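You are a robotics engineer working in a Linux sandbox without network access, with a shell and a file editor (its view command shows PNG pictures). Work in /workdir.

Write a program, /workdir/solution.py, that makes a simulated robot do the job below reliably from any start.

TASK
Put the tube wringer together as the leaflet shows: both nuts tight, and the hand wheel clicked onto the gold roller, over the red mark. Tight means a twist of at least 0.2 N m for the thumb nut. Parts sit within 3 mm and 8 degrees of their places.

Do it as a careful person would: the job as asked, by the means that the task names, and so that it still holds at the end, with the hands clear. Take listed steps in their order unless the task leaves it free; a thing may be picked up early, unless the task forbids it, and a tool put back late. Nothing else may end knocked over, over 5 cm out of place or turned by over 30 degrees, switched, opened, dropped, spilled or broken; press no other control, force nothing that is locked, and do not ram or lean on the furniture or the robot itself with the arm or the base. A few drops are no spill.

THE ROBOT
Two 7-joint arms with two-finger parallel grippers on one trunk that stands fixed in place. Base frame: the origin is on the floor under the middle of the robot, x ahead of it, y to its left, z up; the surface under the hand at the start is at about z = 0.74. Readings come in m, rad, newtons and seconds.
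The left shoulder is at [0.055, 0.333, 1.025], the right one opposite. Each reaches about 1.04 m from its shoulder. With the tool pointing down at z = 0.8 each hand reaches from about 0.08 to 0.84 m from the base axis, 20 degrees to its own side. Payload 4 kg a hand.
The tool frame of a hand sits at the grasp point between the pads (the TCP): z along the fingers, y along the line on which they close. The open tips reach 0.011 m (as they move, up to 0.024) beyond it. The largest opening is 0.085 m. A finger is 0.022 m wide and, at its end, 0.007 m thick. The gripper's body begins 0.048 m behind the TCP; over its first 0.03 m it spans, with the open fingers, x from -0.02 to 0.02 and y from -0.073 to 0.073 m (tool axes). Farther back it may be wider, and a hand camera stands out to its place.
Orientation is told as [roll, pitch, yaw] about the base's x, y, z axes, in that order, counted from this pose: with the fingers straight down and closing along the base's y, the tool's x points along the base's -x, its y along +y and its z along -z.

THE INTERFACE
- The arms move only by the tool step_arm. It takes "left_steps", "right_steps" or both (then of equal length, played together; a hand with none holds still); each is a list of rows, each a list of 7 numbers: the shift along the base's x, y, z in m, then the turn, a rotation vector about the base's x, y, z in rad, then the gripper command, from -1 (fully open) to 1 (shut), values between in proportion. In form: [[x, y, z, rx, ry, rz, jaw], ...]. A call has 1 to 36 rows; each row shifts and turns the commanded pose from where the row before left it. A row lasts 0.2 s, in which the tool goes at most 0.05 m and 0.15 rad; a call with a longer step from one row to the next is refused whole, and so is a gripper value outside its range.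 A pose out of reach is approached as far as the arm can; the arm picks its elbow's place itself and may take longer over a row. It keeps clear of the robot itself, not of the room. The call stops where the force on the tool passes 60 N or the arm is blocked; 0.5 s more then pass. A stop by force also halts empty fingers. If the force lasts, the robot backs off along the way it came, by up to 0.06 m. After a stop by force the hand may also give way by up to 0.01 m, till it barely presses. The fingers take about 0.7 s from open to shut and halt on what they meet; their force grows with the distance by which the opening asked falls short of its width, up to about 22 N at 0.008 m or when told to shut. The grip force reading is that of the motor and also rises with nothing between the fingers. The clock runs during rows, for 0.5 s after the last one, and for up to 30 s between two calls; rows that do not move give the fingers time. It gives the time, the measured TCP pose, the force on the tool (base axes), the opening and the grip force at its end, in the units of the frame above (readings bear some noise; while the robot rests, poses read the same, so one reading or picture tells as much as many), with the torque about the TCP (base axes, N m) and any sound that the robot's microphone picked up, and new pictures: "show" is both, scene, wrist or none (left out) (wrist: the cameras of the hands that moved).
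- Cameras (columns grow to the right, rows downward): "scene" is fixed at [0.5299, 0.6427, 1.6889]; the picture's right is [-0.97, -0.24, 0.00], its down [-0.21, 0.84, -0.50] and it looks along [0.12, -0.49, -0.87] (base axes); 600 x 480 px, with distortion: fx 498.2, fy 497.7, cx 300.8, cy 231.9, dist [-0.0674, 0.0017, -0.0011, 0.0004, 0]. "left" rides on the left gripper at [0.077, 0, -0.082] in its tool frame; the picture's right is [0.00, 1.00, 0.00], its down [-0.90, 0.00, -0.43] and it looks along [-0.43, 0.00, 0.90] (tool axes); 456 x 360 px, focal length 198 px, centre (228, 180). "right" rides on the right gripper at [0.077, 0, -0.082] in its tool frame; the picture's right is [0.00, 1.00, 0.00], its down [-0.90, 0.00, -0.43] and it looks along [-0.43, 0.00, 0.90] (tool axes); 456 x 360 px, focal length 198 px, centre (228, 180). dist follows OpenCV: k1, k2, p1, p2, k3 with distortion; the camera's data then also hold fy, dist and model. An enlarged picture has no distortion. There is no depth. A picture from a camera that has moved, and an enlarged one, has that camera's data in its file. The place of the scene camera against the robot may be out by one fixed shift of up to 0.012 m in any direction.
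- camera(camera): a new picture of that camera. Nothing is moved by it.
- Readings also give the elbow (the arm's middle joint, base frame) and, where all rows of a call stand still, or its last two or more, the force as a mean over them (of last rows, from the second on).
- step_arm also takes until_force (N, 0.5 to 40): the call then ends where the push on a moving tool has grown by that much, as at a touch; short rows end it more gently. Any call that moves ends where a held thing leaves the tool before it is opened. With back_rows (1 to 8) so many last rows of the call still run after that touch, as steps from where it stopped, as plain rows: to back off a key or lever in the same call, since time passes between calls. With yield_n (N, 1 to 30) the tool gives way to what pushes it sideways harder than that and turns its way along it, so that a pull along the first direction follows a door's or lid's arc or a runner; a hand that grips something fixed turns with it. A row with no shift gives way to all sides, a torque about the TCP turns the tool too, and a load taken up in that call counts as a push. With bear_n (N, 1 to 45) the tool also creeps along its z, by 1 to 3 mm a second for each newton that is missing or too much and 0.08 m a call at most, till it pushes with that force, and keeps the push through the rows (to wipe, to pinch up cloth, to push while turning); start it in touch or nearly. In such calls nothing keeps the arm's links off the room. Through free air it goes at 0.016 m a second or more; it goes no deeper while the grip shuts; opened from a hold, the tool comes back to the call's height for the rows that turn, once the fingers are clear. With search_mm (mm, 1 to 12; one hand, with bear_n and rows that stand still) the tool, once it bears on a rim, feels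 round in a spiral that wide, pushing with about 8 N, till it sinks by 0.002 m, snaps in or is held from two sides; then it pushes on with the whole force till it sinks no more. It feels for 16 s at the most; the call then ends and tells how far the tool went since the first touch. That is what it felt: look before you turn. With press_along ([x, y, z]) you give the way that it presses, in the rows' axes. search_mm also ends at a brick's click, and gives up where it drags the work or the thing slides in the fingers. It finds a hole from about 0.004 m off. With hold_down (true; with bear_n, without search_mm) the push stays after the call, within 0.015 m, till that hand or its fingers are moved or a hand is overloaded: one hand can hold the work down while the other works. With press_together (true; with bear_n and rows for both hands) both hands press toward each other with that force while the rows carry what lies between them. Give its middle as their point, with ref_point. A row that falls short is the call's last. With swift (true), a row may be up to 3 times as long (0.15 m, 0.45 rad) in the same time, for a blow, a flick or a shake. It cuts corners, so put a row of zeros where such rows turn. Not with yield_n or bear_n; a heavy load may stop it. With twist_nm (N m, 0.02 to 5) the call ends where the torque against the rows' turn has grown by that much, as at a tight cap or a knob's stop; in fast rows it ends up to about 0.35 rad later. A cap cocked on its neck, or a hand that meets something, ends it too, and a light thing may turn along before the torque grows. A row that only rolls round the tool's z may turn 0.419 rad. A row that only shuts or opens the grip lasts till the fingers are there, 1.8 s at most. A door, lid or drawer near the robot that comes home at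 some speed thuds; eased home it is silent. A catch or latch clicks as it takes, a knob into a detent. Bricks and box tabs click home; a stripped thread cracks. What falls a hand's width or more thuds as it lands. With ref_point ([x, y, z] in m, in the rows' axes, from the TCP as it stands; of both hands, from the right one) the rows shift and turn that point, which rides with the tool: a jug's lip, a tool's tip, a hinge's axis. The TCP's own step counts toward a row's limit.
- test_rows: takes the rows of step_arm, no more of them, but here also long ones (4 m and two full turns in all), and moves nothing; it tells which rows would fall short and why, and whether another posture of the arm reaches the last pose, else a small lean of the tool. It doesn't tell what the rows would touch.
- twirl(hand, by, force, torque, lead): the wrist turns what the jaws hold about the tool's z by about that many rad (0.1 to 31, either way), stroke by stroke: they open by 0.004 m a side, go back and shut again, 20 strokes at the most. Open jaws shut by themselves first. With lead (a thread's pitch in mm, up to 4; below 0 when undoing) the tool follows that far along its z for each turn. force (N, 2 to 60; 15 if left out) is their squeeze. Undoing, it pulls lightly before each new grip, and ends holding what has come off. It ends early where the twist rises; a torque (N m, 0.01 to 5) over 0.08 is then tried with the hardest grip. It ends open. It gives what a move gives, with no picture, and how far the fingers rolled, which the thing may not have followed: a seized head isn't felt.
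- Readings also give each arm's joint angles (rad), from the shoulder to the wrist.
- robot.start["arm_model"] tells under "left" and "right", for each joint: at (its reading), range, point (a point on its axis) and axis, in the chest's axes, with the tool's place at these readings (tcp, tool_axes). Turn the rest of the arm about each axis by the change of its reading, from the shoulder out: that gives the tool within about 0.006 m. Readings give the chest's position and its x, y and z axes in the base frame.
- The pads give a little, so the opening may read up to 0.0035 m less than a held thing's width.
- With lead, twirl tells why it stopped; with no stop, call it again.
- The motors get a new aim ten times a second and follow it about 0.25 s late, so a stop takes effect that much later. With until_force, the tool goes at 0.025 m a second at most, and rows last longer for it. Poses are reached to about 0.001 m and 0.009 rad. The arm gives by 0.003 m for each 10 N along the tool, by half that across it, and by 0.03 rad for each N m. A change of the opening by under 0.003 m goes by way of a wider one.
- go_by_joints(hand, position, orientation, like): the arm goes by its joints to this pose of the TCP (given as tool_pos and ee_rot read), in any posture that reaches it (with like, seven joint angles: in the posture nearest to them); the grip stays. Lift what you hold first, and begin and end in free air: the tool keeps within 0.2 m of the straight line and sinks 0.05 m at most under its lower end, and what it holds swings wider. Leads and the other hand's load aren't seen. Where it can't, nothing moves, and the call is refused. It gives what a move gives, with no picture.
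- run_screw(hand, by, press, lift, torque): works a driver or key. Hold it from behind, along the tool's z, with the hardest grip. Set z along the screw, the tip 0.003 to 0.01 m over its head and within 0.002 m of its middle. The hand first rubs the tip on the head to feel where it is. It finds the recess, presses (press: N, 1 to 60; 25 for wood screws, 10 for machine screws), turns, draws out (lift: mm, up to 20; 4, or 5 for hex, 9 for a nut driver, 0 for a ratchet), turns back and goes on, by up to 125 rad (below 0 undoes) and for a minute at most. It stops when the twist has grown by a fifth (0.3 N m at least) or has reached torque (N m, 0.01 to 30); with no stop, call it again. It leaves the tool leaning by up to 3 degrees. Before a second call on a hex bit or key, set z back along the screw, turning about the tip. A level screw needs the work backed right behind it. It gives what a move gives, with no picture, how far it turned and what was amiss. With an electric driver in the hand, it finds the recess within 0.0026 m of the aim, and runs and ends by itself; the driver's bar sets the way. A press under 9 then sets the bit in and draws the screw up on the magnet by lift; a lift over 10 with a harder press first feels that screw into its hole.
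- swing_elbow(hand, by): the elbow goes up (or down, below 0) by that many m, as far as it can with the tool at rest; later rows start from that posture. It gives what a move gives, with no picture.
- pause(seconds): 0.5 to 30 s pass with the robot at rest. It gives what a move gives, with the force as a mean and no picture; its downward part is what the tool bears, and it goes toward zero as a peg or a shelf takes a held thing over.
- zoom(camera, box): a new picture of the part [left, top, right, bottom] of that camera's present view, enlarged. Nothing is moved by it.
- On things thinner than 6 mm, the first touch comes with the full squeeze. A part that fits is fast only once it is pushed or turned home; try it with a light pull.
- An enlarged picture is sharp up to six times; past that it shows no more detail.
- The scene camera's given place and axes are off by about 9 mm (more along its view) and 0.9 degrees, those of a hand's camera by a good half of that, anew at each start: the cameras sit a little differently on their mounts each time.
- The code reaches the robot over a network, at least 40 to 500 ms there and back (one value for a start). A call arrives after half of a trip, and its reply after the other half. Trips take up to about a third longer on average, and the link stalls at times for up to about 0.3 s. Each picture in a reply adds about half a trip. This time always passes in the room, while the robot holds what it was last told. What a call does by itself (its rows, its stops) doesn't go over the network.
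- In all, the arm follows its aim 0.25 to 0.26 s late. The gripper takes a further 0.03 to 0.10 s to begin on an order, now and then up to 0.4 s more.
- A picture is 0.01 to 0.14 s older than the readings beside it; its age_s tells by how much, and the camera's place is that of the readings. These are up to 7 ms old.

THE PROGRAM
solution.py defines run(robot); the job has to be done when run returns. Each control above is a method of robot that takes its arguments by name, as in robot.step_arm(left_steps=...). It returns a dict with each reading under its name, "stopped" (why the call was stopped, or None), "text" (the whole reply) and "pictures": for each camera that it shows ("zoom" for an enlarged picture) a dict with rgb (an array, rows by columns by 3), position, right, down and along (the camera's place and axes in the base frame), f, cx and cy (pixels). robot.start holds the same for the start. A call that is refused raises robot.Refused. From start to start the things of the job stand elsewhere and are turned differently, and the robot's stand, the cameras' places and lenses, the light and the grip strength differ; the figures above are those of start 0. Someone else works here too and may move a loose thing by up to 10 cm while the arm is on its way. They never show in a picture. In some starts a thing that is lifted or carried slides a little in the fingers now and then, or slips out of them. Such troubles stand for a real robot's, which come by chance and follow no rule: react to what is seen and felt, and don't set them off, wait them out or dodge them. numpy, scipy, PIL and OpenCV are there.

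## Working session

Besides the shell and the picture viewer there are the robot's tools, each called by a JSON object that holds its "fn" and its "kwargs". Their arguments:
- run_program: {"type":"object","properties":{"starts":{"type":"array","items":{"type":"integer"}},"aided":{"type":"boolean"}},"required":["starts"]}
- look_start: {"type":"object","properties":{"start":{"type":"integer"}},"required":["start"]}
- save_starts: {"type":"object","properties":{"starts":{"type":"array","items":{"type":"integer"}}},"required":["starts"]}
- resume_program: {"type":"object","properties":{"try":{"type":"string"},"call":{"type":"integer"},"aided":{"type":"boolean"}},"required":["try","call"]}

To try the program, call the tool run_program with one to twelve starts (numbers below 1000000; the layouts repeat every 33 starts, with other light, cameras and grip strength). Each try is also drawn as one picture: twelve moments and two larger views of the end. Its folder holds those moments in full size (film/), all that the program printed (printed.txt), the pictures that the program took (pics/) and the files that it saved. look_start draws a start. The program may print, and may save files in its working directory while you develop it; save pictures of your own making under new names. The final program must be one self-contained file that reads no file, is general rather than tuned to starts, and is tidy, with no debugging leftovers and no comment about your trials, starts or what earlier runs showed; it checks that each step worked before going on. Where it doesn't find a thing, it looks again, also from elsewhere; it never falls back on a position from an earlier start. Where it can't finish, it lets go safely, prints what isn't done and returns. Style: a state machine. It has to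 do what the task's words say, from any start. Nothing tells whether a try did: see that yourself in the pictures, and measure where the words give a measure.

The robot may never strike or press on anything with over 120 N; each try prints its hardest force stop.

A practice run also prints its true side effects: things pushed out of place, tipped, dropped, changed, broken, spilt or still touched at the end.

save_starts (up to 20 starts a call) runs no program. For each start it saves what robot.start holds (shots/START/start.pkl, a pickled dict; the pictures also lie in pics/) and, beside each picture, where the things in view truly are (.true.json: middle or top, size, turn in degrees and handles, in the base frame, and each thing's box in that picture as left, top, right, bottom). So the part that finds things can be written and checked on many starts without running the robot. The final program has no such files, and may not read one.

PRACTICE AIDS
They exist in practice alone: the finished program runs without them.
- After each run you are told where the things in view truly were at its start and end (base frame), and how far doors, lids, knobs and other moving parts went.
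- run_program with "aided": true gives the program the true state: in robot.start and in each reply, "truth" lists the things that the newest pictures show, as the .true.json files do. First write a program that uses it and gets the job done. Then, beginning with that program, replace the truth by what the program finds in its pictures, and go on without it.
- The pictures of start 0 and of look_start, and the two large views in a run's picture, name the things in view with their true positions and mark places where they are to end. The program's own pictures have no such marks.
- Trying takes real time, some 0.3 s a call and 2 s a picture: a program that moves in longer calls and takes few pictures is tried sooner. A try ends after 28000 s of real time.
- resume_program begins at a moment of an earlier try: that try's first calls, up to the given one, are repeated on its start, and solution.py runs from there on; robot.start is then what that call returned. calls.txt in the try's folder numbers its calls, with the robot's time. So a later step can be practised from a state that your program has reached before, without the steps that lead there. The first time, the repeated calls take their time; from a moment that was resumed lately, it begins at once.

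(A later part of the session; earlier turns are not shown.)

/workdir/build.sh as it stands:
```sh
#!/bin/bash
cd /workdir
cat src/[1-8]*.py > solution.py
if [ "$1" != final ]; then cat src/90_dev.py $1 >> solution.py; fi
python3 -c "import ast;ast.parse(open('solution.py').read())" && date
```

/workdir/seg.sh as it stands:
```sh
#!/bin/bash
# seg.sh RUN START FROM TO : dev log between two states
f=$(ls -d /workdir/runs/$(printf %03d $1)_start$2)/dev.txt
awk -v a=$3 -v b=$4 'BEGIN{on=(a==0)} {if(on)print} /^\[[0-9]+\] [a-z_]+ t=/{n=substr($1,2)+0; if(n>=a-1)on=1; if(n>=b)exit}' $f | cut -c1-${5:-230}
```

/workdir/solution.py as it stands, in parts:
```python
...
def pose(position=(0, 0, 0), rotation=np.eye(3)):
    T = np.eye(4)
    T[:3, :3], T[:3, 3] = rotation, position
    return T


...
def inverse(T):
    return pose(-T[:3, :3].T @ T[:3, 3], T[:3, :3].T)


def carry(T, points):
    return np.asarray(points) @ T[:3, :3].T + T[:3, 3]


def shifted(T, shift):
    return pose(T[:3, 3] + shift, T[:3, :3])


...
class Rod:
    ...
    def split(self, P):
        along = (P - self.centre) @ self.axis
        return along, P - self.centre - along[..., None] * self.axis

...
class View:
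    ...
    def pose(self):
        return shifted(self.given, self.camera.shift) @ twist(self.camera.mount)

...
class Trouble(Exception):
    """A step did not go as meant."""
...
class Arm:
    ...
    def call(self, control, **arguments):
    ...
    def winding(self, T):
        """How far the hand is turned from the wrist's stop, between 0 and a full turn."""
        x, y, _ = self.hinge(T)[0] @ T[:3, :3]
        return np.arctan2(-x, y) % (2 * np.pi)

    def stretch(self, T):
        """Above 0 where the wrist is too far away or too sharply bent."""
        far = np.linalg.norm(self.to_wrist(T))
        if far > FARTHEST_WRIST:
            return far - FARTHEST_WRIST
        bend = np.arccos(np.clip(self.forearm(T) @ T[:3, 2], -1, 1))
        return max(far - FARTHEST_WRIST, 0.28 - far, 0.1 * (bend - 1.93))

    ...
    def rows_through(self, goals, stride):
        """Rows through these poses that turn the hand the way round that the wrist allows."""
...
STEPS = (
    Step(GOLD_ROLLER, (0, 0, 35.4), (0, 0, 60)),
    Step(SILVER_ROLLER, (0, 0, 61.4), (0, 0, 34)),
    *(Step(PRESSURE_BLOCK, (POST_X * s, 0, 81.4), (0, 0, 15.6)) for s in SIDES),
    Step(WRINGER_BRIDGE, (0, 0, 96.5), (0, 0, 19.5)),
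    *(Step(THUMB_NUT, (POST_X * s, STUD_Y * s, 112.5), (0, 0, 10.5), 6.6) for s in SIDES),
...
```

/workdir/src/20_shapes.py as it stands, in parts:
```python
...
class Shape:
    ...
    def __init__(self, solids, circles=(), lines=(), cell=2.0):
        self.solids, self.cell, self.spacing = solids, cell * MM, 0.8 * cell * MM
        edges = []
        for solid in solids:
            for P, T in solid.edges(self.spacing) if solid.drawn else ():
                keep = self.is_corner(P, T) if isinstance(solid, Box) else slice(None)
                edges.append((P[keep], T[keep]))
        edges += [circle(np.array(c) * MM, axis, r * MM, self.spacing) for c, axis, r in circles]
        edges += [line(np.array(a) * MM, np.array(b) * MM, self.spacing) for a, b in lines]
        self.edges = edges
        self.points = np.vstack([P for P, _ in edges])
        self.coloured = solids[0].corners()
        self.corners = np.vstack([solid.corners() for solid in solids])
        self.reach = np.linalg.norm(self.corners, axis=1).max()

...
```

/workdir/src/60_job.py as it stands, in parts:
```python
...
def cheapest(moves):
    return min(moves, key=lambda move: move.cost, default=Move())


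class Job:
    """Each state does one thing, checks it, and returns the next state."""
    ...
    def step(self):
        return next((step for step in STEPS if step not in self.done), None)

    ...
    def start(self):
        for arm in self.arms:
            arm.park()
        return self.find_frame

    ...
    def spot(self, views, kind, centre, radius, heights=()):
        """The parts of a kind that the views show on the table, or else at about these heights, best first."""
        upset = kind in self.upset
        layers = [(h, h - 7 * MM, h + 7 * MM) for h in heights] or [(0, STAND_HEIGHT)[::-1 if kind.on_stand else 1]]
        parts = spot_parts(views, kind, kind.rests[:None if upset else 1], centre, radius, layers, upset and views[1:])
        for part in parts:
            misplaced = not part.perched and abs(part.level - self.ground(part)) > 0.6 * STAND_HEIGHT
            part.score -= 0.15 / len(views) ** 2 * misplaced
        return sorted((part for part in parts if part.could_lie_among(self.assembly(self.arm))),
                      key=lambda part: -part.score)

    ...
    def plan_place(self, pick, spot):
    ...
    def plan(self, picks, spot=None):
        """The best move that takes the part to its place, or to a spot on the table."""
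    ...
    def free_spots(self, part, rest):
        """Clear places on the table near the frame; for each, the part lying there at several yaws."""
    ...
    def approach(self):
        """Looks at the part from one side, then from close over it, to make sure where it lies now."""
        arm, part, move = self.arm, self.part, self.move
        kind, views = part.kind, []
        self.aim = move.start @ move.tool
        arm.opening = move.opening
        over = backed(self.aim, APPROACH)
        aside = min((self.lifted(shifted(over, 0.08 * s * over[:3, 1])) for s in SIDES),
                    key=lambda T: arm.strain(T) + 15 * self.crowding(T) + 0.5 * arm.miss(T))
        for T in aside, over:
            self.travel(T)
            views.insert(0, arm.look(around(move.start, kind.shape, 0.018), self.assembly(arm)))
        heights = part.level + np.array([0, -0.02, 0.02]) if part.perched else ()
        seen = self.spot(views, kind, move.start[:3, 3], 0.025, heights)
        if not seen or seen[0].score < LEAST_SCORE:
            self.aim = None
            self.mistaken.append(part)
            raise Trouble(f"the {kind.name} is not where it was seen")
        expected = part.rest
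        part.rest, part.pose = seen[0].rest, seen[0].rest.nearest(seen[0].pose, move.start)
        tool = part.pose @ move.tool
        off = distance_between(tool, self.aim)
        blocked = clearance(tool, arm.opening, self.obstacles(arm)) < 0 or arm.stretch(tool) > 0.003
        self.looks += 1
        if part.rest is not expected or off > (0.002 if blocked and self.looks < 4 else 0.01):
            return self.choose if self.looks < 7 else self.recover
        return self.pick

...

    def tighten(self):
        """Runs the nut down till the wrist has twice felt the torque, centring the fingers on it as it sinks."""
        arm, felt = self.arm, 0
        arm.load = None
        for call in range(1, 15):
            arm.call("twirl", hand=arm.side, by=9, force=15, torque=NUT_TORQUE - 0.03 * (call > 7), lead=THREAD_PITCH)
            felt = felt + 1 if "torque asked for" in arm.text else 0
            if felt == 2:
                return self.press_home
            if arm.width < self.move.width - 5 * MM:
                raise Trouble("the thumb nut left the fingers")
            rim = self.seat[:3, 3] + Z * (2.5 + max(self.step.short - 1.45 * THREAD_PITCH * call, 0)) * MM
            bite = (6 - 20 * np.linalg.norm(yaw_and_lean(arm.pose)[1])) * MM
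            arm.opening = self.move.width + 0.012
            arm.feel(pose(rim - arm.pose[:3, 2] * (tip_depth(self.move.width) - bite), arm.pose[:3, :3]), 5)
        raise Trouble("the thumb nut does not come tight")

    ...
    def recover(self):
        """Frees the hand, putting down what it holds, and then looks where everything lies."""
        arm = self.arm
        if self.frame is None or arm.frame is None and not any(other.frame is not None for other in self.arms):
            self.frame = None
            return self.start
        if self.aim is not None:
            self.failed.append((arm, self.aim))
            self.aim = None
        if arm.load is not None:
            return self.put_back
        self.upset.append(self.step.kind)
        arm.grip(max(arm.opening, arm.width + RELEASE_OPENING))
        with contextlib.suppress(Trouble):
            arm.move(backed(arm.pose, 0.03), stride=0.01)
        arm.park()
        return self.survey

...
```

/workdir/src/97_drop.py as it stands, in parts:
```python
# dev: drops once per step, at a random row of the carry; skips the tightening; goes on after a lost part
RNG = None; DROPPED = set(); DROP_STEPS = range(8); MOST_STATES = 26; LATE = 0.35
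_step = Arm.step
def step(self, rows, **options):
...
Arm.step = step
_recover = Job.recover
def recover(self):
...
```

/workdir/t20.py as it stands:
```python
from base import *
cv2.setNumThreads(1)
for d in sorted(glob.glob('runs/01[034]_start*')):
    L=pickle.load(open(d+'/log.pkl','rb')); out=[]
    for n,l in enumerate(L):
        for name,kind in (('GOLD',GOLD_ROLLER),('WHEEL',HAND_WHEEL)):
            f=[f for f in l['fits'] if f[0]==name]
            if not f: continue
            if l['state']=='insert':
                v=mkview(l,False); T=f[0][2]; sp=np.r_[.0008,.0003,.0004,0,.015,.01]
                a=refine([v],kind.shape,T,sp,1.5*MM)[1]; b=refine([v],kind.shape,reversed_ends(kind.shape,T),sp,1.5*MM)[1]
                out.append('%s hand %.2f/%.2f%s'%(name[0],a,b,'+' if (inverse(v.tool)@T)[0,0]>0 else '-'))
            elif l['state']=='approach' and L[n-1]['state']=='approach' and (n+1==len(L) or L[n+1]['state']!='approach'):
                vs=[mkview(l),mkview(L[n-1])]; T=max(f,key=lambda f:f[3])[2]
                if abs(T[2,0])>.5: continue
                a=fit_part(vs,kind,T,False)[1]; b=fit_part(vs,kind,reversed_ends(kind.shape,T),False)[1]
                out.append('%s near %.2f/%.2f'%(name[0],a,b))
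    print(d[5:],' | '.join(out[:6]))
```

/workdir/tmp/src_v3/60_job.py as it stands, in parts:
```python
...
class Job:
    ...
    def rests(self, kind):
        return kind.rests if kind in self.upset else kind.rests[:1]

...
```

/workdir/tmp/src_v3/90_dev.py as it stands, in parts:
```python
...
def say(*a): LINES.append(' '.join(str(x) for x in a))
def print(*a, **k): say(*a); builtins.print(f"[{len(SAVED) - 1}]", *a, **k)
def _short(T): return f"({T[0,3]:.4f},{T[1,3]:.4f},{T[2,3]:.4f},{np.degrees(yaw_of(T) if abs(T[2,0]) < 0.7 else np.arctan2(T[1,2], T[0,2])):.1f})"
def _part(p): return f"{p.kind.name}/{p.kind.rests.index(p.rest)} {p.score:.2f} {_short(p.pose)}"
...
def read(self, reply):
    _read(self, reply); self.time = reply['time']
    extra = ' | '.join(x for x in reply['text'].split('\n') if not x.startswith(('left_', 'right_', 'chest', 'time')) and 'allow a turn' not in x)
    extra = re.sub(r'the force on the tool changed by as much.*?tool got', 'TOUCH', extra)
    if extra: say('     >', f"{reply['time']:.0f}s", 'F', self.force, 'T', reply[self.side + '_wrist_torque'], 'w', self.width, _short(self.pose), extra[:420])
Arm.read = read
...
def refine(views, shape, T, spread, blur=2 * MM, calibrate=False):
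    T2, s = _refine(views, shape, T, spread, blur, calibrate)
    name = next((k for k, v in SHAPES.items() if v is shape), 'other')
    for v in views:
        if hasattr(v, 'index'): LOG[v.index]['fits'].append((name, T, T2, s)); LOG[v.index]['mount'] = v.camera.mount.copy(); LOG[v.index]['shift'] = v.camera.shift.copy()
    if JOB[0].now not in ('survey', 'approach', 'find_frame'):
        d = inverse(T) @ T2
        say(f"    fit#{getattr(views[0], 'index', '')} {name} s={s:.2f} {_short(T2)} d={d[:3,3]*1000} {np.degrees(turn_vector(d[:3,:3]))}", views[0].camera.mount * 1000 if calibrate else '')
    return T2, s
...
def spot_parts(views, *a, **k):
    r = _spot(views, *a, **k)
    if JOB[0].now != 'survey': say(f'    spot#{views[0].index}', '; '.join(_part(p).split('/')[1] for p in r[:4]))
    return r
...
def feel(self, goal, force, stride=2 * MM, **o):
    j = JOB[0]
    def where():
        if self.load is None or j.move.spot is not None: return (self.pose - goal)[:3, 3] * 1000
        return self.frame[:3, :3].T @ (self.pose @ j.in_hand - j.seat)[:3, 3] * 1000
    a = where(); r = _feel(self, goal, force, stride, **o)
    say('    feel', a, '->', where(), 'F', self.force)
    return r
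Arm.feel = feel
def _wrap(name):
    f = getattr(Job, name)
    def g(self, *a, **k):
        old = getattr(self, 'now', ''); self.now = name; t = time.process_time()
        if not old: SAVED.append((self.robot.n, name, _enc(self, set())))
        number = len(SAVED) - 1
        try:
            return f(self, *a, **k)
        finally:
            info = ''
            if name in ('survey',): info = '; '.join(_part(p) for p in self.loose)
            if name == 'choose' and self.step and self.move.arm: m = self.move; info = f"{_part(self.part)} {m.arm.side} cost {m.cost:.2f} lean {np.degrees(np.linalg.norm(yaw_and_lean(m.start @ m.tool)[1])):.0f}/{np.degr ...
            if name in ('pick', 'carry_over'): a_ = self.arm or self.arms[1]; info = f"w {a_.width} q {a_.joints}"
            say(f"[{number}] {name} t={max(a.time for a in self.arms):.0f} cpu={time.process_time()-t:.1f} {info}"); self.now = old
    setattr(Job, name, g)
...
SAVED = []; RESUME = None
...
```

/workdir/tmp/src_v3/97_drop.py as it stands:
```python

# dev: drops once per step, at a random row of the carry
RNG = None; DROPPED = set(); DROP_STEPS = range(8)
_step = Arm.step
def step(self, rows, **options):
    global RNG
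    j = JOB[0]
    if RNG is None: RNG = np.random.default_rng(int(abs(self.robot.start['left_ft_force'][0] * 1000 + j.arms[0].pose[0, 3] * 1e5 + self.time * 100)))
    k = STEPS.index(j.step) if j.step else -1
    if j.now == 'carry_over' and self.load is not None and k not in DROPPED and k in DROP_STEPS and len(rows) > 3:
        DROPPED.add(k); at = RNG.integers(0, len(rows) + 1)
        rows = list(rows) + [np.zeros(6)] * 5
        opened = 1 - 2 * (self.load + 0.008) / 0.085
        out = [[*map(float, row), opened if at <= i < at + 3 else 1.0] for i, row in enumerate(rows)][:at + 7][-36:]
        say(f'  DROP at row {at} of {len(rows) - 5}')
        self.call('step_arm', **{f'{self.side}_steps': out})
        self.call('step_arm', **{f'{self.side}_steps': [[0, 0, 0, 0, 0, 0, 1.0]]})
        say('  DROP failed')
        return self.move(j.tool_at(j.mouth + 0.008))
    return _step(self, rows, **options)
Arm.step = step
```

```bash
cd /workdir && cp -r src tmp/src_v4 && python3 - <<'EOF'
import re
p='src/60_job.py'; s=open(p).read()
def rep(a,b):
    global s
    assert s.count(a)==1,(s.count(a),a)
    s=s.replace(a,b)
rep("""        parts = spot_parts(views, kind, kind.rests[:None if upset else 1], centre, radius, layers, upset and views[1:])
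""","""        rests = kind.rests if upset else kind.rests[:1]
        parts = spot_parts(views, kind, rests, centre, radius, layers, askew=upset and len(views) > 1)
""")
rep("""        if self.frame is None or arm.frame is None and not any(other.frame is not None for other in self.arms):
""","""        if all(other.frame is None for other in self.arms):
""")
rep("""        arm, part, move = self.arm, self.part, self.move
        arm.move(shifted(arm.pose, self.out * 0.005), stride=0.01)
        for spot in itertools.chain(*self.free_spots(part, part.rest)):
            cost, move.goal = self.plan_place(move, spot)
            if cost < 1.5:
                move.spot = spot
                return self.set_down
        raise Trouble(f"no room to put the {part.kind.name} down")
""","""        arm, part, pick = self.arm, self.part, replace(self.move, cost=0)
        arm.feel(shifted(arm.pose, self.out * 0.005), 15)
        spots = [spot for rest in {part.kind.rests[0], part.rest} for spots in self.free_spots(part, rest)[:6]
                 for spot in spots]
        move = cheapest(self.plan([replace(pick, cost=spot.fallen)], spot) for spot in spots)
        if not move.arm:
            raise Trouble(f"no room to put the {part.kind.name} down")
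        self.move = move
        return self.set_down
""")
open(p,'w').write(s)

p='src/90_dev.py'; s=open(p).read()
rep("""def print(*a, **k): say(*a); builtins.print(f"[{len(SAVED) - 1}]", *a, **k)
""","""PRINTED = []
def print(*a, **k):
    say(*a); PRINTED.append(a)
    if len(PRINTED) < 7 or not str(a[0]).startswith('Trouble'): builtins.print(f"[{len(SAVED) - 1}]", *a, **k)
""")
rep("""    extra = ' | '.join(x for x in reply['text'].split('\\n') if not x.startswith(('left_', 'right_', 'chest', 'time')) and 'allow a turn' not in x)
""","""    extra = ' | '.join(x for x in reply['text'].split('\\n') if not x.startswith(('left_', 'right_', 'chest', 'time')) and ('allow a turn' not in x or 'short' in x or 'reach' in x))
""")
rep("""'; '.join(_part(p).split('/')[1] for p in r[:4]))""","""'; '.join(_part(p).split('/')[1] for p in sorted(r, key=lambda p: -p.score)[:4]))""")
rep("""    if JOB[0].now not in ('survey', 'approach', 'find_frame'):""","""    if JOB[0].now not in ('survey', 'approach', 'find_frame', 'search_frame'):""")
rep("""            if name in ('survey',): info""","""            if name in ('survey', 'search_frame'): info""")
rep("""def _wrap(name):""","""_move = Arm.move
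def move(self, *goals, **k):
    try:
        return _move(self, *goals, **k)
    except Trouble as t:
        if 'short' in str(t) or 'stopped' in str(t): say('    MOVE FAILED', self.side, [(_short(g), f'{self.stretch(g):.3f}', f'{self.winding(g):.2f}') for g in goals], 'q', self.joints, '|', self.text.replace('\\n', ' | '))
        raise
Arm.move = move
def _wrap(name):""")
open(p,'w').write(s)

p='src/97_drop.py'; s=open(p).read()
a=s.index('_recover = Job.recover'); b=s.index('def tighten')
s=s[:a]+s[b:]
a=s.index('_step = Arm.step'); b=s.index('def tighten')
s=s[:a]+'''_move2 = Arm.move
def move(self, *goals, stride=0.04):
    global RNG
    j = JOB[0]
    if RNG is None: RNG = np.random.default_rng(int(abs(self.robot.start['left_ft_force'][0] * 1000 + j.arms[0].pose[0, 3] * 1e5 + self.time * 100)))
    k = STEPS.index(j.step) if j.step else -1
    if j.now == 'carry_over' and self.load is not None and k not in DROPPED and k in DROP_STEPS:
        DROPPED.add(k)
        if RNG.random() < CHANCE:
            rows = self.rows_through(goals, stride); at = RNG.integers(0, len(rows))
            where = self.pose[:3, 3] + np.sum(np.array(rows)[:at + 1, :3], axis=0)
            n = len(rows); rows = list(rows) + [np.zeros(6)] * 5
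            opened = 1 - 2 * (self.load + 0.012) / 0.085
            out = [[*map(float, row), opened if at <= i else 1.0] for i, row in enumerate(rows)][:at + 3]
            say(f'  DROP {j.step.kind.name} at row {at} of {n}, in frame', carry(inverse(j.frame), where) * 1000)
            self.opening, self.load = self.load + 0.012, None
            if len(out) > 36: self.call('step_arm', **{f'{self.side}_steps': out[:len(out) - 30]}); out = out[-30:]
            self.call('step_arm', **{f'{self.side}_steps': out})
            raise Trouble('DROP')
    return _move2(self, *goals, stride=stride)
Arm.move = move
'''+s[b:]
s=s.replace("LATE = 0.35","CHANCE = 0.6")
open(p,'w').write(s)
EOF
./build.sh && export OMP_NUM_THREADS=1 OPENBLAS_NUM_THREADS=1 && timeout 500 python3 t16.py; python3 -m pyflakes solution.py 2>&1 | head
```

```text
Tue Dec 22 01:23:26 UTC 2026
13:0 38
  pressure block 1 left cost 0.97 w 0.0298 lean 0/0 (1, array([0.7167, 0.3246, 0.747 ]))
      1.6s
  pressure block 1 left cost 2.10 w 0.0140 lean 50/40 (0, array([0.7167, 0.3246, 0.755 ]))
      6.2s
  pressure block 0 left cost 0.38 w 0.0140 lean 0/0 None
      0.7s
13:3 48
  thumb nut 2 left cost 3.32 w 0.0246 lean 50/40 (1, array([0.6164, 0.1749, 0.7524]))
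      11.8s
  thumb nut 1 left cost 2.18 w 0.0246 lean 35/55 (0, array([0.6164, 0.1749, 0.747 ]))
      2.6s
  thumb nut 0 left cost 0.17 w 0.0246 lean 0/0 None
      1.6s
13:0 3
  gold roller 0 left cost 0.32 w 0.0254 lean 7/0 None
      0.2s
13:0 18
  pressure block 0 left cost 0.38 w 0.0140 lean 0/0 None
      0.8s
13:16 42
  thumb nut 0 left cost 1.68 w 0.0246 lean 6/6 None
      3.2s
13:16 49
  hand wheel 0 right cost 1.06 w 0.0410 lean 16/16 None
      0.4s
python3.13: No module named pyflakes
```

```bash
cd /workdir && sed -i 's|self.points = np.vstack(\[P for P, _ in edges\])|self.points = np.array([point for P, _ in edges for point in P])|' src/20_shapes.py && export OMP_NUM_THREADS=1 OPENBLAS_NUM_THREADS=1; time timeout 570 python3 t20.py
```

```text
14:0 gold true (63, 0, 93) 99s: 0.81 r0 [52 -2 93] x[ 0.98  0.17 -0.06]
14:2 silver true (0, 0, 61) 33s: 0.62 r0 [-1  9 81] x[-1.    0.01 -0.  ]
14:3 silver true (0, 0, 75) 30s: 0.65 r0 [-1  1 70] x[-0.95  0.04  0.31]
14:5 gold true (11, 0, 35) 97s: 0.74 r0 [ 0  1 34] x[ 1.   -0.01 -0.  ]
14:4 nut true (-33, -18, 113) 86s: 0.98 r0 [-33 -18 113] x[0.   1.   0.02] | 0.59 r1 [-35  42  27] x[-0.   -0.02  1.  ]
14:7 block true (30, -40, 15) 42s: 0.81 r1 [ 29 -41  15] x[-0.  0.  1.]
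14:1 silver true None 37s: 0.52 r0 [ 2 32 81] x[-1. -0.  0.]
14:4 block true None 42s: 0.56 r0 [ 82 -38  16] x[-1.    0.01 -0.  ]
14:7 bridge true None 57s: 0.68 r0 [-16 109  15] x[-0.97  0.26 -0.  ]
14:4 wheel true None 77s: 0.80 r0 [136 -94  20] x[1.   0.09 0.01]
real	5m23.749s
user	9m53.185s
sys	0m1.629s
```

```bash
cd /workdir && ./build.sh && ls runs | tail -20 && du -sh runs && df -h /workdir | tail -1
```

```text
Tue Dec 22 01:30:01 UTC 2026
011_start3
012_start2
013_start0
013_start1
013_start16
013_start3
013_start4
013_start6
014_start0
014_start1
014_start10
014_start12
014_start16
014_start2
014_start3
014_start4
014_start5
014_start6
014_start7
014_start8
1.4G	runs
/dev/vda        252G  2.8G   79G   4% /
```

{"fn": "run_program", "kwargs": {"starts": [34,35,37,38,39,40,41,42,43,44,45,46], "aided": true}}

```text
start 34: the program ran to its end; ended at 1124 s after 326 calls; force stops 0; side effects: none; picture: runs/015_start34/film.png
truly, at the start (base frame, m): gold roller middle [0.515, -0.259, 0.761], turned 16.0 degrees; silver roller middle [0.579, -0.273, 0.761], turned -14.0 degrees; pressure block middle [0.591, -0.105, 0.755], turned -169.0 degrees; pressure block middle [0.368, -0.053, 0.755], turned -20.0 degrees; wringer bridge middle [0.458, 0.206, 0.752], turned -96.0 degrees; hand wheel middle [0.647, -0.3, 0.769], turned 158.0 degrees; thumb nut middle [0.591, -0.013, 0.747], turned 9.0 degrees; thumb nut middle [0.635, -0.062, 0.747], turned -5.0 degrees; roller rest middle [0.584, -0.274, 0.746], turned -112.0 degrees; tube wringer leaflet middle [0.838, 0.09, 0.873], turned -102.0 degrees
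truly, at the end (base frame, m): gold roller middle [0.516, -0.035, 0.775], turned 178.0 degrees; silver roller middle [0.516, -0.024, 0.801], turned 178.0 degrees; pressure block middle [0.516, 0.026, 0.821], turned 180.0 degrees; pressure block middle [0.516, -0.076, 0.821], turned 0.0 degrees; wringer bridge middle [0.517, -0.026, 0.849], turned 90.0 degrees; hand wheel middle [0.516, -0.103, 0.775], turned 180.0 degrees; thumb nut middle [0.497, 0.026, 0.853], turned 60.0 degrees; thumb nut middle [0.535, -0.076, 0.853], turned 4.0 degrees; blue painting middle [0.426, -0.6, 0.748], turned -86.0 degrees; crimson swatch middle [0.504, 0.627, 0.75], turned -96.0 degrees; green painting middle [0.556, -0.6, 0.748], turned -93.0 degrees; navy swatch middle [0.573, 0.628, 0.75], turned -96.0 degrees; roller rest middle [0.584, -0.275, 0.746], turned -112.0 degrees; orange swatch middle [0.635, 0.626, 0.75], turned -94.0 degrees
[13] Trouble: the silver roller does not go in
[32] Trouble: the part left the fingers
[73] The tube wringer is assembled.

start 35: the program ran to its end; ended at 1547 s after 418 calls; force stops 0; side effects: none; picture: runs/015_start35/film.png
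truly, at the start (base frame, m): gold roller middle [0.597, -0.257, 0.761], turned 72.0 degrees; silver roller middle [0.644, -0.211, 0.761], turned 42.0 degrees; pressure block middle [0.448, -0.043, 0.755], turned 54.0 degrees; pressure block middle [0.733, 0.022, 0.755], turned -156.0 degrees; wringer bridge middle [0.575, 0.311, 0.752], turned -32.0 degrees; hand wheel middle [0.704, -0.17, 0.769], turned -145.0 degrees; thumb nut middle [0.496, -0.024, 0.747], turned 27.0 degrees; thumb nut middle [0.505, 0.045, 0.747], turned -168.0 degrees; roller rest middle [0.648, -0.209, 0.746], turned -55.0 degrees
truly, at the end (base frame, m): gold roller middle [0.617, 0.015, 0.775], turned 11.0 degrees; silver roller middle [0.617, 0.025, 0.801], turned 7.0 degrees; pressure block middle [0.616, 0.076, 0.821], turned 0.0 degrees; pressure block middle [0.616, -0.026, 0.821], turned 180.0 degrees; wringer bridge middle [0.617, 0.025, 0.849], turned -90.0 degrees; hand wheel middle [0.617, -0.053, 0.775], turned -180.0 degrees; thumb nut middle [0.635, -0.026, 0.853], turned 81.0 degrees; thumb nut middle [0.597, 0.076, 0.853], turned -165.0 degrees; blue painting middle [0.526, -0.55, 0.748], turned -86.0 degrees; green painting middle [0.656, -0.55, 0.748], turned -93.0 degrees; crimson swatch middle [0.604, 0.677, 0.75], turned -96.0 degrees
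[26] Trouble: the pressure block sits 16.4 mm off its place
[31] Trouble: the pressure block is not where it was seen
[37] Trouble: the fingers met something on the way to the pressure block
[47] Trouble: the pressure block does not go in
[58] Trouble: the bridge is not where it was seen
[89] The tube wringer is assembled.

start 37: the program ran to its end; ended at 1021 s after 268 calls; force stops 0; side effects: none; picture: runs/015_start37/film.png
truly, at the start (base frame, m): gold roller middle [0.504, -0.199, 0.761], turned 16.0 degrees; silver roller middle [0.568, -0.213, 0.761], turned -14.0 degrees; pressure block middle [0.452, 0.199, 0.755], turned 105.0 degrees; pressure block middle [0.628, 0.197, 0.755], turned -19.0 degrees; wringer bridge middle [0.483, 0.348, 0.752], turned 0.0 degrees; hand wheel middle [0.636, -0.24, 0.769], turned 158.0 degrees; thumb nut middle [0.473, 0.036, 0.747], turned 138.0 degrees; thumb nut middle [0.762, 0.167, 0.747], turned 30.0 degrees; roller rest middle [0.573, -0.215, 0.746], turned -112.0 degrees
truly, at the end (base frame, m): gold roller middle [0.567, 0.015, 0.775], turned 2.0 degrees; silver roller middle [0.566, 0.026, 0.801], turned 1.0 degrees; pressure block middle [0.566, 0.076, 0.821], turned 90.0 degrees; pressure block middle [0.566, -0.026, 0.821], turned -90.0 degrees; wringer bridge middle [0.566, 0.025, 0.849], turned -90.0 degrees; hand wheel middle [0.567, -0.053, 0.775], turned 180.0 degrees; thumb nut middle [0.547, 0.076, 0.853], turned -22.0 degrees; thumb nut middle [0.585, -0.026, 0.853], turned -139.0 degrees; blue painting middle [0.476, -0.55, 0.748], turned -86.0 degrees; green painting middle [0.606, -0.55, 0.748], turned -93.0 degrees; crimson swatch middle [0.554, 0.677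, 0.75], turned -96.0 degrees
[41] Trouble: the thumb nut is not where it was seen
[59] The tube wringer is assembled.

start 38: the program ran to its end; ended at 1144 s after 300 calls; force stops 0; side effects: none; picture: runs/015_start38/film.png
truly, at the start (base frame, m): gold roller middle [0.587, -0.14, 0.761], turned 38.0 degrees; silver roller middle [0.652, -0.128, 0.761], turned 9.0 degrees; pressure block middle [0.621, -0.02, 0.755], turned -23.0 degrees; pressure block middle [0.784, 0.24, 0.755], turned 171.0 degrees; wringer bridge middle [0.859, 0.404, 0.752], turned 121.0 degrees; hand wheel middle [0.725, -0.126, 0.769], turned -179.0 degrees; thumb nut middle [0.524, 0.1, 0.747], turned -88.0 degrees; thumb nut middle [0.595, 0.252, 0.747], turned 85.0 degrees; roller rest middle [0.657, -0.128, 0.746], turned -89.0 degrees
truly, at the end (base frame, m): gold roller middle [0.666, 0.115, 0.775], turned 1.0 degrees; silver roller middle [0.666, 0.126, 0.801], turned 1.0 degrees; pressure block middle [0.666, 0.176, 0.821], turned -90.0 degrees; pressure block middle [0.666, 0.074, 0.821], turned 180.0 degrees; wringer bridge middle [0.666, 0.125, 0.849], turned 90.0 degrees; hand wheel middle [0.666, 0.047, 0.775], turned 180.0 degrees; thumb nut middle [0.647, 0.176, 0.853], turned -35.0 degrees; thumb nut middle [0.685, 0.074, 0.853], turned 131.0 degrees; blue painting middle [0.576, -0.45, 0.748], turned -86.0 degrees
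[26] Trouble: the pressure block sits 17.7 mm off its place
[31] Trouble: the pressure block is not where it was seen
[67] The tube wringer is assembled.

start 39: the program ran to its end; ended at 1034 s after 273 calls; force stops 0; side effects: none; picture: runs/015_start39/film.png
truly, at the start (base frame, m): gold roller middle [0.474, -0.208, 0.761], turned 50.0 degrees; silver roller middle [0.536, -0.184, 0.761], turned 20.0 degrees; pressure block middle [0.672, 0.117, 0.755], turned 162.0 degrees; pressure block middle [0.685, 0.166, 0.755], turned 137.0 degrees; wringer bridge middle [0.566, 0.225, 0.752], turned -159.0 degrees; hand wheel middle [0.607, -0.168, 0.769], turned -168.0 degrees; thumb nut middle [0.484, 0.058, 0.747], turned 105.0 degrees; thumb nut middle [0.673, 0.01, 0.747], turned 11.0 degrees; roller rest middle [0.54, -0.182, 0.746], turned -77.0 degrees
truly, at the end (base frame, m): gold roller middle [0.567, 0.015, 0.775], turned 1.0 degrees; silver roller middle [0.567, 0.026, 0.801], turned 1.0 degrees; pressure block middle [0.566, 0.076, 0.821], turned 90.0 degrees; pressure block middle [0.566, -0.026, 0.821], turned 90.0 degrees; wringer bridge middle [0.566, 0.026, 0.849], turned 90.0 degrees; hand wheel middle [0.567, -0.053, 0.775], turned 180.0 degrees; thumb nut middle [0.585, -0.026, 0.853], turned 5.0 degrees; thumb nut middle [0.547, 0.076, 0.853], turned 45.0 degrees; blue painting middle [0.476, -0.55, 0.748], turned -86.0 degrees; green painting middle [0.606, -0.55, 0.748], turned -93.0 degrees; crimson swatch middle [0.554, 0.678, 0.75], turned -96.0 degrees
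[42] Trouble: the fingers met something on the way to the thumb nut
[60] The tube wringer is assembled.

start 40: the program ran to its end; ended at 1698 s after 430 calls; force stops 0; side effects: none; picture: runs/015_start40/film.png
truly, at the start (base frame, m): gold roller middle [0.629, -0.214, 0.761], turned 35.0 degrees; silver roller middle [0.695, -0.205, 0.761], turned 6.0 degrees; pressure block middle [0.412, -0.044, 0.755], turned 132.0 degrees; pressure block middle [0.529, -0.079, 0.755], turned -33.0 degrees; wringer bridge middle [0.624, 0.214, 0.752], turned -7.0 degrees; hand wheel middle [0.768, -0.208, 0.769], turned 178.0 degrees; thumb nut middle [0.753, 0.1, 0.747], turned 101.0 degrees; thumb nut middle [0.776, 0.163, 0.747], turned -7.0 degrees; roller rest middle [0.7, -0.206, 0.746], turned -92.0 degrees
truly, at the end (base frame, m): gold roller middle [0.616, -0.035, 0.775], turned 12.0 degrees; silver roller middle [0.616, -0.024, 0.801], turned 141.0 degrees; pressure block middle [0.616, 0.026, 0.821], turned -90.0 degrees; pressure block middle [0.616, -0.076, 0.821], turned 0.0 degrees; wringer bridge middle [0.617, -0.026, 0.849], turned -90.0 degrees; hand wheel middle [0.617, -0.103, 0.775], turned -179.0 degrees; thumb nut middle [0.635, -0.076, 0.853], turned 177.0 degrees; thumb nut middle [0.597, 0.026, 0.853], turned -63.0 degrees; blue painting middle [0.526, -0.6, 0.748], turned -86.0 degrees; crimson swatch middle [0.604, 0.628, 0.75], turned -96.0 degrees
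[18] Trouble: the part left the fingers
[47] Trouble: the part left the fingers
[65] Trouble: the part left the fingers
[72] Trouble: the part left the fingers
[90] The tube wringer is assembled.

start 41: the program ran to its end; ended at 922 s after 216 calls; force stops 0; side effects: none; picture: runs/015_start41/film.png
truly, at the start (base frame, m): gold roller middle [0.296, -0.693, 0.761], turned 26.0 degrees; silver roller middle [0.362, -0.696, 0.761], turned -4.0 degrees; pressure block middle [0.522, -0.643, 0.755], turned -10.0 degrees; pressure block middle [0.55, -0.293, 0.755], turned 132.0 degrees; wringer bridge middle [0.673, -0.267, 0.752], turned 77.0 degrees; hand wheel middle [0.434, -0.71, 0.769], turned 168.0 degrees; thumb nut middle [0.403, -0.376, 0.747], turned -132.0 degrees; thumb nut middle [0.392, -0.505, 0.747], turned 57.0 degrees; roller rest middle [0.367, -0.697, 0.746], turned -102.0 degrees
truly, at the end (base frame, m): gold roller middle [0.482, -0.531, 0.775], turned 135.0 degrees; silver roller middle [0.488, -0.523, 0.801], turned 134.0 degrees; pressure block middle [0.453, -0.56, 0.821], turned 45.0 degrees; wringer bridge middle [0.489, -0.524, 0.849], turned -135.0 degrees; hand wheel middle [0.434, -0.58, 0.775], turned 135.0 degrees; thumb nut middle [0.511, -0.474, 0.853], turned -98.0 degrees; thumb nut middle [0.466, -0.573, 0.853], turned 132.0 degrees; roller rest middle [0.367, -0.696, 0.746], turned -102.0 degrees
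[54] The tube wringer is assembled.

start 42: the program ran to its end; ended at 920 s after 256 calls; force stops 0; side effects: none; picture: runs/015_start42/film.png
truly, at the start (base frame, m): gold roller middle [0.574, -0.159, 0.761], turned 31.0 degrees; silver roller middle [0.64, -0.155, 0.761], turned 2.0 degrees; pressure block middle [0.502, 0.212, 0.755], turned -6.0 degrees; pressure block middle [0.722, 0.202, 0.755], turned -43.0 degrees; wringer bridge middle [0.536, 0.021, 0.752], turned 126.0 degrees; hand wheel middle [0.712, -0.162, 0.769], turned 174.0 degrees; thumb nut middle [0.821, -0.02, 0.747], turned -49.0 degrees; thumb nut middle [0.676, 0.222, 0.747], turned 35.0 degrees; roller rest middle [0.644, -0.155, 0.746], turned -96.0 degrees
truly, at the end (base frame, m): gold roller middle [0.666, 0.015, 0.775], turned 0.0 degrees; silver roller middle [0.665, 0.026, 0.801], turned 0.0 degrees; pressure block middle [0.666, 0.076, 0.821], turned 0.0 degrees; pressure block middle [0.666, -0.026, 0.821], turned -90.0 degrees; wringer bridge middle [0.666, 0.025, 0.849], turned 90.0 degrees; hand wheel middle [0.666, -0.053, 0.775], turned 180.0 degrees; thumb nut middle [0.685, -0.026, 0.853], turned 97.0 degrees; thumb nut middle [0.647, 0.076, 0.853], turned -83.0 degrees; blue painting middle [0.576, -0.55, 0.748], turned -86.0 degrees
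[58] The tube wringer is assembled.

start 43: the program ran to its end; ended at 1491 s after 303 calls; force stops 0; side effects: none; picture: runs/015_start43/film.png
truly, at the start (base frame, m): gold roller middle [0.549, -0.348, 0.761], turned 65.0 degrees; silver roller middle [0.602, -0.309, 0.761], turned 35.0 degrees; pressure block middle [0.71, 0.019, 0.755], turned 146.0 degrees; pressure block middle [0.644, 0.064, 0.755], turned -19.0 degrees; wringer bridge middle [0.496, 0.147, 0.752], turned 116.0 degrees; hand wheel middle [0.667, -0.275, 0.769], turned -153.0 degrees; thumb nut middle [0.436, -0.155, 0.747], turned 90.0 degrees; thumb nut middle [0.667, -0.005, 0.747], turned -86.0 degrees; roller rest middle [0.606, -0.306, 0.746], turned -63.0 degrees
truly, at the end (base frame, m): gold roller middle [0.566, -0.085, 0.775], turned 1.0 degrees; silver roller middle [0.566, -0.075, 0.801], turned 1.0 degrees; pressure block middle [0.566, -0.126, 0.821], turned 90.0 degrees; pressure block middle [0.566, -0.024, 0.821], turned -90.0 degrees; wringer bridge middle [0.566, -0.075, 0.849], turned 90.0 degrees; hand wheel middle [0.566, -0.153, 0.775], turned 180.0 degrees; thumb nut middle [0.585, -0.126, 0.853], turned 111.0 degrees; thumb nut middle [0.547, -0.024, 0.853], turned -33.0 degrees; crimson swatch middle [0.554, 0.577, 0.75], turned -96.0 degrees; blue painting middle [0.476, -0.65, 0.748], turned -86.0 degrees; mint swatch middle [0.554, 0.662, 0.75], turned -90.0 degrees; navy swatch middle [0.623, 0.578, 0.75], turned -96.0 degrees; roller rest middle [0.606, -0.306, 0.746], turned -63.0 degrees; green painting middle [0.606, -0.65, 0.748], turned -93.0 degrees
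[26] Trouble: the pressure block sits 13.9 mm off its place
solution.py:914: RuntimeWarning: Mean of empty slice.
  if view.shows(outline).mean() < 0.6:
  ret = ret.dtype.type(ret / rcount)
[70] The tube wringer is assembled.

start 44: the program ran to its end; ended at 922 s after 254 calls; force stops 0; side effects: none; picture: runs/015_start44/film.png
truly, at the start (base frame, m): gold roller middle [0.542, -0.157, 0.761], turned 37.0 degrees; silver roller middle [0.607, -0.146, 0.761], turned 8.0 degrees; pressure block middle [0.528, 0.105, 0.755], turned -16.0 degrees; pressure block middle [0.633, 0.301, 0.755], turned -173.0 degrees; wringer bridge middle [0.671, 0.44, 0.752], turned -9.0 degrees; hand wheel middle [0.68, -0.146, 0.769], turned 180.0 degrees; thumb nut middle [0.725, 0.305, 0.747], turned 157.0 degrees; thumb nut middle [0.711, 0.192, 0.747], turned 42.0 degrees
truly, at the end (base frame, m): gold roller middle [0.616, 0.115, 0.775], turned 180.0 degrees; silver roller middle [0.616, 0.125, 0.801], turned 180.0 degrees; pressure block middle [0.616, 0.074, 0.821], turned -90.0 degrees; pressure block middle [0.616, 0.176, 0.821], turned -180.0 degrees; wringer bridge middle [0.615, 0.124, 0.849], turned -90.0 degrees; hand wheel middle [0.616, 0.047, 0.775], turned 180.0 degrees; thumb nut middle [0.597, 0.176, 0.853], turned -149.0 degrees; thumb nut middle [0.635, 0.074, 0.853], turned 93.0 degrees; blue painting middle [0.526, -0.45, 0.748], turned -86.0 degrees
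[54] The tube wringer is assembled.

start 45: the program ran to its end; ended at 1225 s after 326 calls; force stops 0; side effects: none; picture: runs/015_start45/film.png
truly, at the start (base frame, m): gold roller middle [0.489, -0.312, 0.761], turned 50.0 degrees; silver roller middle [0.55, -0.288, 0.761], turned 20.0 degrees; pressure block middle [0.732, 0.03, 0.755], turned -85.0 degrees; pressure block middle [0.836, 0.277, 0.755], turned -40.0 degrees; wringer bridge middle [0.488, 0.246, 0.752], turned -64.0 degrees; hand wheel middle [0.622, -0.272, 0.769], turned -168.0 degrees; thumb nut middle [0.51, -0.03, 0.747], turned -39.0 degrees; thumb nut middle [0.74, 0.075, 0.747], turned 116.0 degrees; roller rest middle [0.555, -0.287, 0.746], turned -78.0 degrees
truly, at the end (base frame, m): gold roller middle [0.617, -0.035, 0.775], turned 1.0 degrees; silver roller middle [0.617, -0.024, 0.801], turned -2.0 degrees; pressure block middle [0.616, 0.026, 0.821], turned -90.0 degrees; pressure block middle [0.616, -0.076, 0.821], turned -180.0 degrees; wringer bridge middle [0.617, -0.026, 0.849], turned -90.0 degrees; hand wheel middle [0.617, -0.103, 0.775], turned 180.0 degrees; thumb nut middle [0.597, 0.026, 0.853], turned 164.0 degrees; thumb nut middle [0.635, -0.076, 0.853], turned 78.0 degrees; blue painting middle [0.526, -0.6, 0.748], turned -86.0 degrees; roller rest middle [0.556, -0.287, 0.746], turned -78.0 degrees; crimson swatch middle [0.604, 0.628, 0.75], turned -96.0 degrees; green painting middle [0.656, -0.6, 0.748], turned -93.0 degrees
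[24] Trouble: the part left the fingers
[65] The tube wringer is assembled.

start 46: the program ran to its end; ended at 923 s after 239 calls; force stops 0; side effects: none; picture: runs/015_start46/film.png
truly, at the start (base frame, m): gold roller middle [0.274, -0.1, 0.761], turned 7.0 degrees; silver roller middle [0.336, -0.124, 0.761], turned -23.0 degrees; pressure block middle [0.577, 0.109, 0.755], turned -133.0 degrees; pressure block middle [0.365, 0.33, 0.755], turned -151.0 degrees; wringer bridge middle [0.56, 0.285, 0.752], turned -70.0 degrees; hand wheel middle [0.399, -0.161, 0.769], turned 149.0 degrees; thumb nut middle [0.501, 0.03, 0.747], turned 76.0 degrees; thumb nut middle [0.568, 0.042, 0.747], turned 67.0 degrees; roller rest middle [0.34, -0.126, 0.746], turned -120.0 degrees; tube wringer leaflet middle [0.749, 0.077, 0.873], turned -98.0 degrees
truly, at the end (base frame, m): gold roller middle [0.416, 0.065, 0.775], turned 0.0 degrees; silver roller middle [0.416, 0.076, 0.801], turned 0.0 degrees; pressure block middle [0.416, 0.024, 0.821], turned 0.0 degrees; pressure block middle [0.416, 0.126, 0.821], turned 180.0 degrees; wringer bridge middle [0.416, 0.075, 0.849], turned 90.0 degrees; hand wheel middle [0.415, -0.003, 0.775], turned 179.0 degrees; thumb nut middle [0.397, 0.126, 0.853], turned 14.0 degrees; thumb nut middle [0.435, 0.024, 0.853], turned 85.0 degrees; blue painting middle [0.326, -0.5, 0.748], turned -86.0 degrees; green painting middle [0.456, -0.5, 0.748], turned -93.0 degrees; crimson swatch middle [0.404, 0.727, 0.75], turned -96.0 degrees; navy swatch middle [0.473, 0.728, 0.75], turned -96.0 degrees; orange swatch middle [0.535, 0.726, 0.75], turned -94.0 degrees
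[54] The tube wringer is assembled.
```

```bash
cd /workdir; ./seg.sh 15 35 21 27 200; echo; ./seg.sh 15 38 23 27 200; echo;  ./seg.sh 15 43 23 27 200
```

```text
[21] choose t=246 cpu=1.4 pressure block/0 0.91 (0.7320,0.0217,0.7550,22.3) right cost 0.60 lean 12/12 spot None
    view#24 true [([0.616, 0.076, 0.821], 0.0), ([0.733, 0.022, 0.755], -156.0)]
    spot#25 0 0.79 (0.7321,0.0218,0.7550,24.4); 0 0.68 (0.7344,0.0199,0.7630,28.3)
[22] approach t=252 cpu=0.5 
    feel [-4.34 -3.2  28.79] -> [ 0.26  0.1  -1.01] F [-0.4 -0.7 -0.5]
    feel [-48.22 116.19 -66.4 ] -> [-47.63 115.89 -45.1 ] F [-0.5  0.1 -0.2]
[23] pick t=258 cpu=0.0 w 0.0137 q [ 0.41  1.19 -0.26  0.65  0.27  1.12 -0.16]
[24] carry_over t=262 cpu=0.0 w 0.0137 q [ 0.47  0.8  -0.16  1.25  0.28  0.94 -0.72]
    view#26 true [([0.616, 0.076, 0.821], 0.0), ([0.616, -0.025, 0.845], 179.0)]
    fit#26 BLOCK s=0.79 (0.6156,-0.0250,0.8448,-0.0) d=[ 0.11 -0.15  0.16] [-0.19 -0.43 -0.21] 
    fit#26 BLOCK s=0.80 (0.6159,-0.0250,0.8454,-0.0) d=[ 0.41 -0.16  0.79] [-0.17 -0.28 -0.2 ] 
     > 268s F [-0.1  0.9  1.1] T [0.04, -0.02, -0.02] w 0.0137 (0.6132,-0.0265,0.8506,0.1) stopped in row 13 (right hand): TOUCH
    feel [ 0.39  0.61 17.34] -> [ 0.33  0.41 -0.36] F [-0.1  0.9  1.1]
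[25] insert t=268 cpu=0.1 
     > 274s F [-0.8  0.3  1.2] T [0.01, 0.03, 0.03] w 0.0 (0.6205,-0.0267,0.8783,0.1) stopped in row 3 (right hand): TOUCH
    feel [ 0.19 -0.54 24.8 ] -> [-0.11 -0.54 24.7 ] F [-0.8  0.3  1.2]
[26] press_home t=275 cpu=0.0 
Trouble: the pressure block sits 16.4 mm off its place
[27] recover t=282 cpu=0.0 

    feel [-1.14  0.24 28.92] -> [-1.84  0.54 -0.58] F [-0.1  0.3 -0.3]
    feel [-166.35  118.6   -66.4 ] -> [-166.34  118.65  -45.59] F [-0.8 -0.2  0.4]
[23] pick t=244 cpu=0.0 w 0.014 q [ 0.03  1.21 -0.35  0.61  0.35  1.25 -0.08]
[24] carry_over t=248 cpu=0.1 w 0.014 q [ 0.29  0.93 -0.32  1.    0.33  1.16 -0.59]
    view#22 true [([0.666, 0.176, 0.821], -90.0), ([0.665, 0.074, 0.844], -180.0)]
    fit#22 BLOCK s=0.69 (0.6659,0.0735,0.8439,0.2) d=[0.33 0.13 0.1 ] [0.06 0.13 0.07] 
    fit#22 BLOCK s=0.64 (0.6673,0.0735,0.8452,0.2) d=[1.72 0.14 1.43] [-0.01 -2.25  0.05] 
     > 253s F [-0.6  0.3  1.3] T [-0.01, 0.0, -0.01] w 0.014 (0.6641,0.0739,0.8482,0.1) stopped in row 14 (left hand): TOUCH
    feel [ 0.08  0.32 17.99] -> [-0.18  0.46 -0.78] F [-0.6  0.3  1.3]
[25] insert t=253 cpu=0.1 
     > 259s F [ 0.2  0.4 -0.5] T [0.0, 0.0, -0.01] w 0.0 (0.6707,0.0740,0.8790,0.1) stopped in row 3 (left hand): TOUCH
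    feel [ 0.04 -0.05 26.15] -> [-0.16  0.15 26.05] F [ 0.2  0.4 -0.5]
[26] press_home t=260 cpu=0.0 
Trouble: the pressure block sits 17.7 mm off its place
[27] recover t=267 cpu=0.0 

    feel [-2.76 -1.2  29.12] -> [1.34 0.   0.02] F [-0.2  0.5 -0.5]
    feel [-144.55  144.57  -66.4 ] -> [-144.42  143.01  -46.7 ] F [-0.7  1.2  0.6]
[23] pick t=265 cpu=0.0 w 0.0138 q [ 0.35  1.28 -0.61  0.51  0.55  1.33  0.34]
[24] carry_over t=269 cpu=0.1 w 0.0138 q [ 0.14  0.7  -0.45  1.51  0.42  0.93 -0.72]
    view#23 true [([0.567, -0.126, 0.844], 91.0), ([0.566, -0.024, 0.821], -90.0)]
    fit#23 BLOCK s=0.72 (0.5661,-0.1254,0.8448,0.1) d=[-0.93 -0.1   0.2 ] [-0.06  0.36  0.07] 
    fit#23 BLOCK s=0.75 (0.5665,-0.1254,0.8456,0.1) d=[-0.54 -0.11  1.1 ] [-0.06  0.88  0.05] 
     > 274s F [-0.8 -1.   1. ] T [0.01, 0.0, 0.04] w 0.0138 (0.5642,-0.1256,0.8496,-0.3) stopped in row 13 (right hand): TOUCH
    feel [-0.38  0.23 17.81] -> [-0.18 -0.17 -0.69] F [-0.8 -1.   1. ]
[25] insert t=274 cpu=0.1 
     > 280s F [-2.7  0.1 -2. ] T [-0.02, 0.03, -0.01] w 0.0 (0.5686,-0.1260,0.8752,-0.3) stopped in row 3 (right hand): TOUCH
    feel [-1.2  -0.13 23.11] -> [-1.2  -0.13 22.21] F [-2.7  0.1 -2. ]
[26] press_home t=282 cpu=0.0 
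Trouble: the pressure block sits 13.9 mm off its place
[27] recover t=289 cpu=0.0 
```

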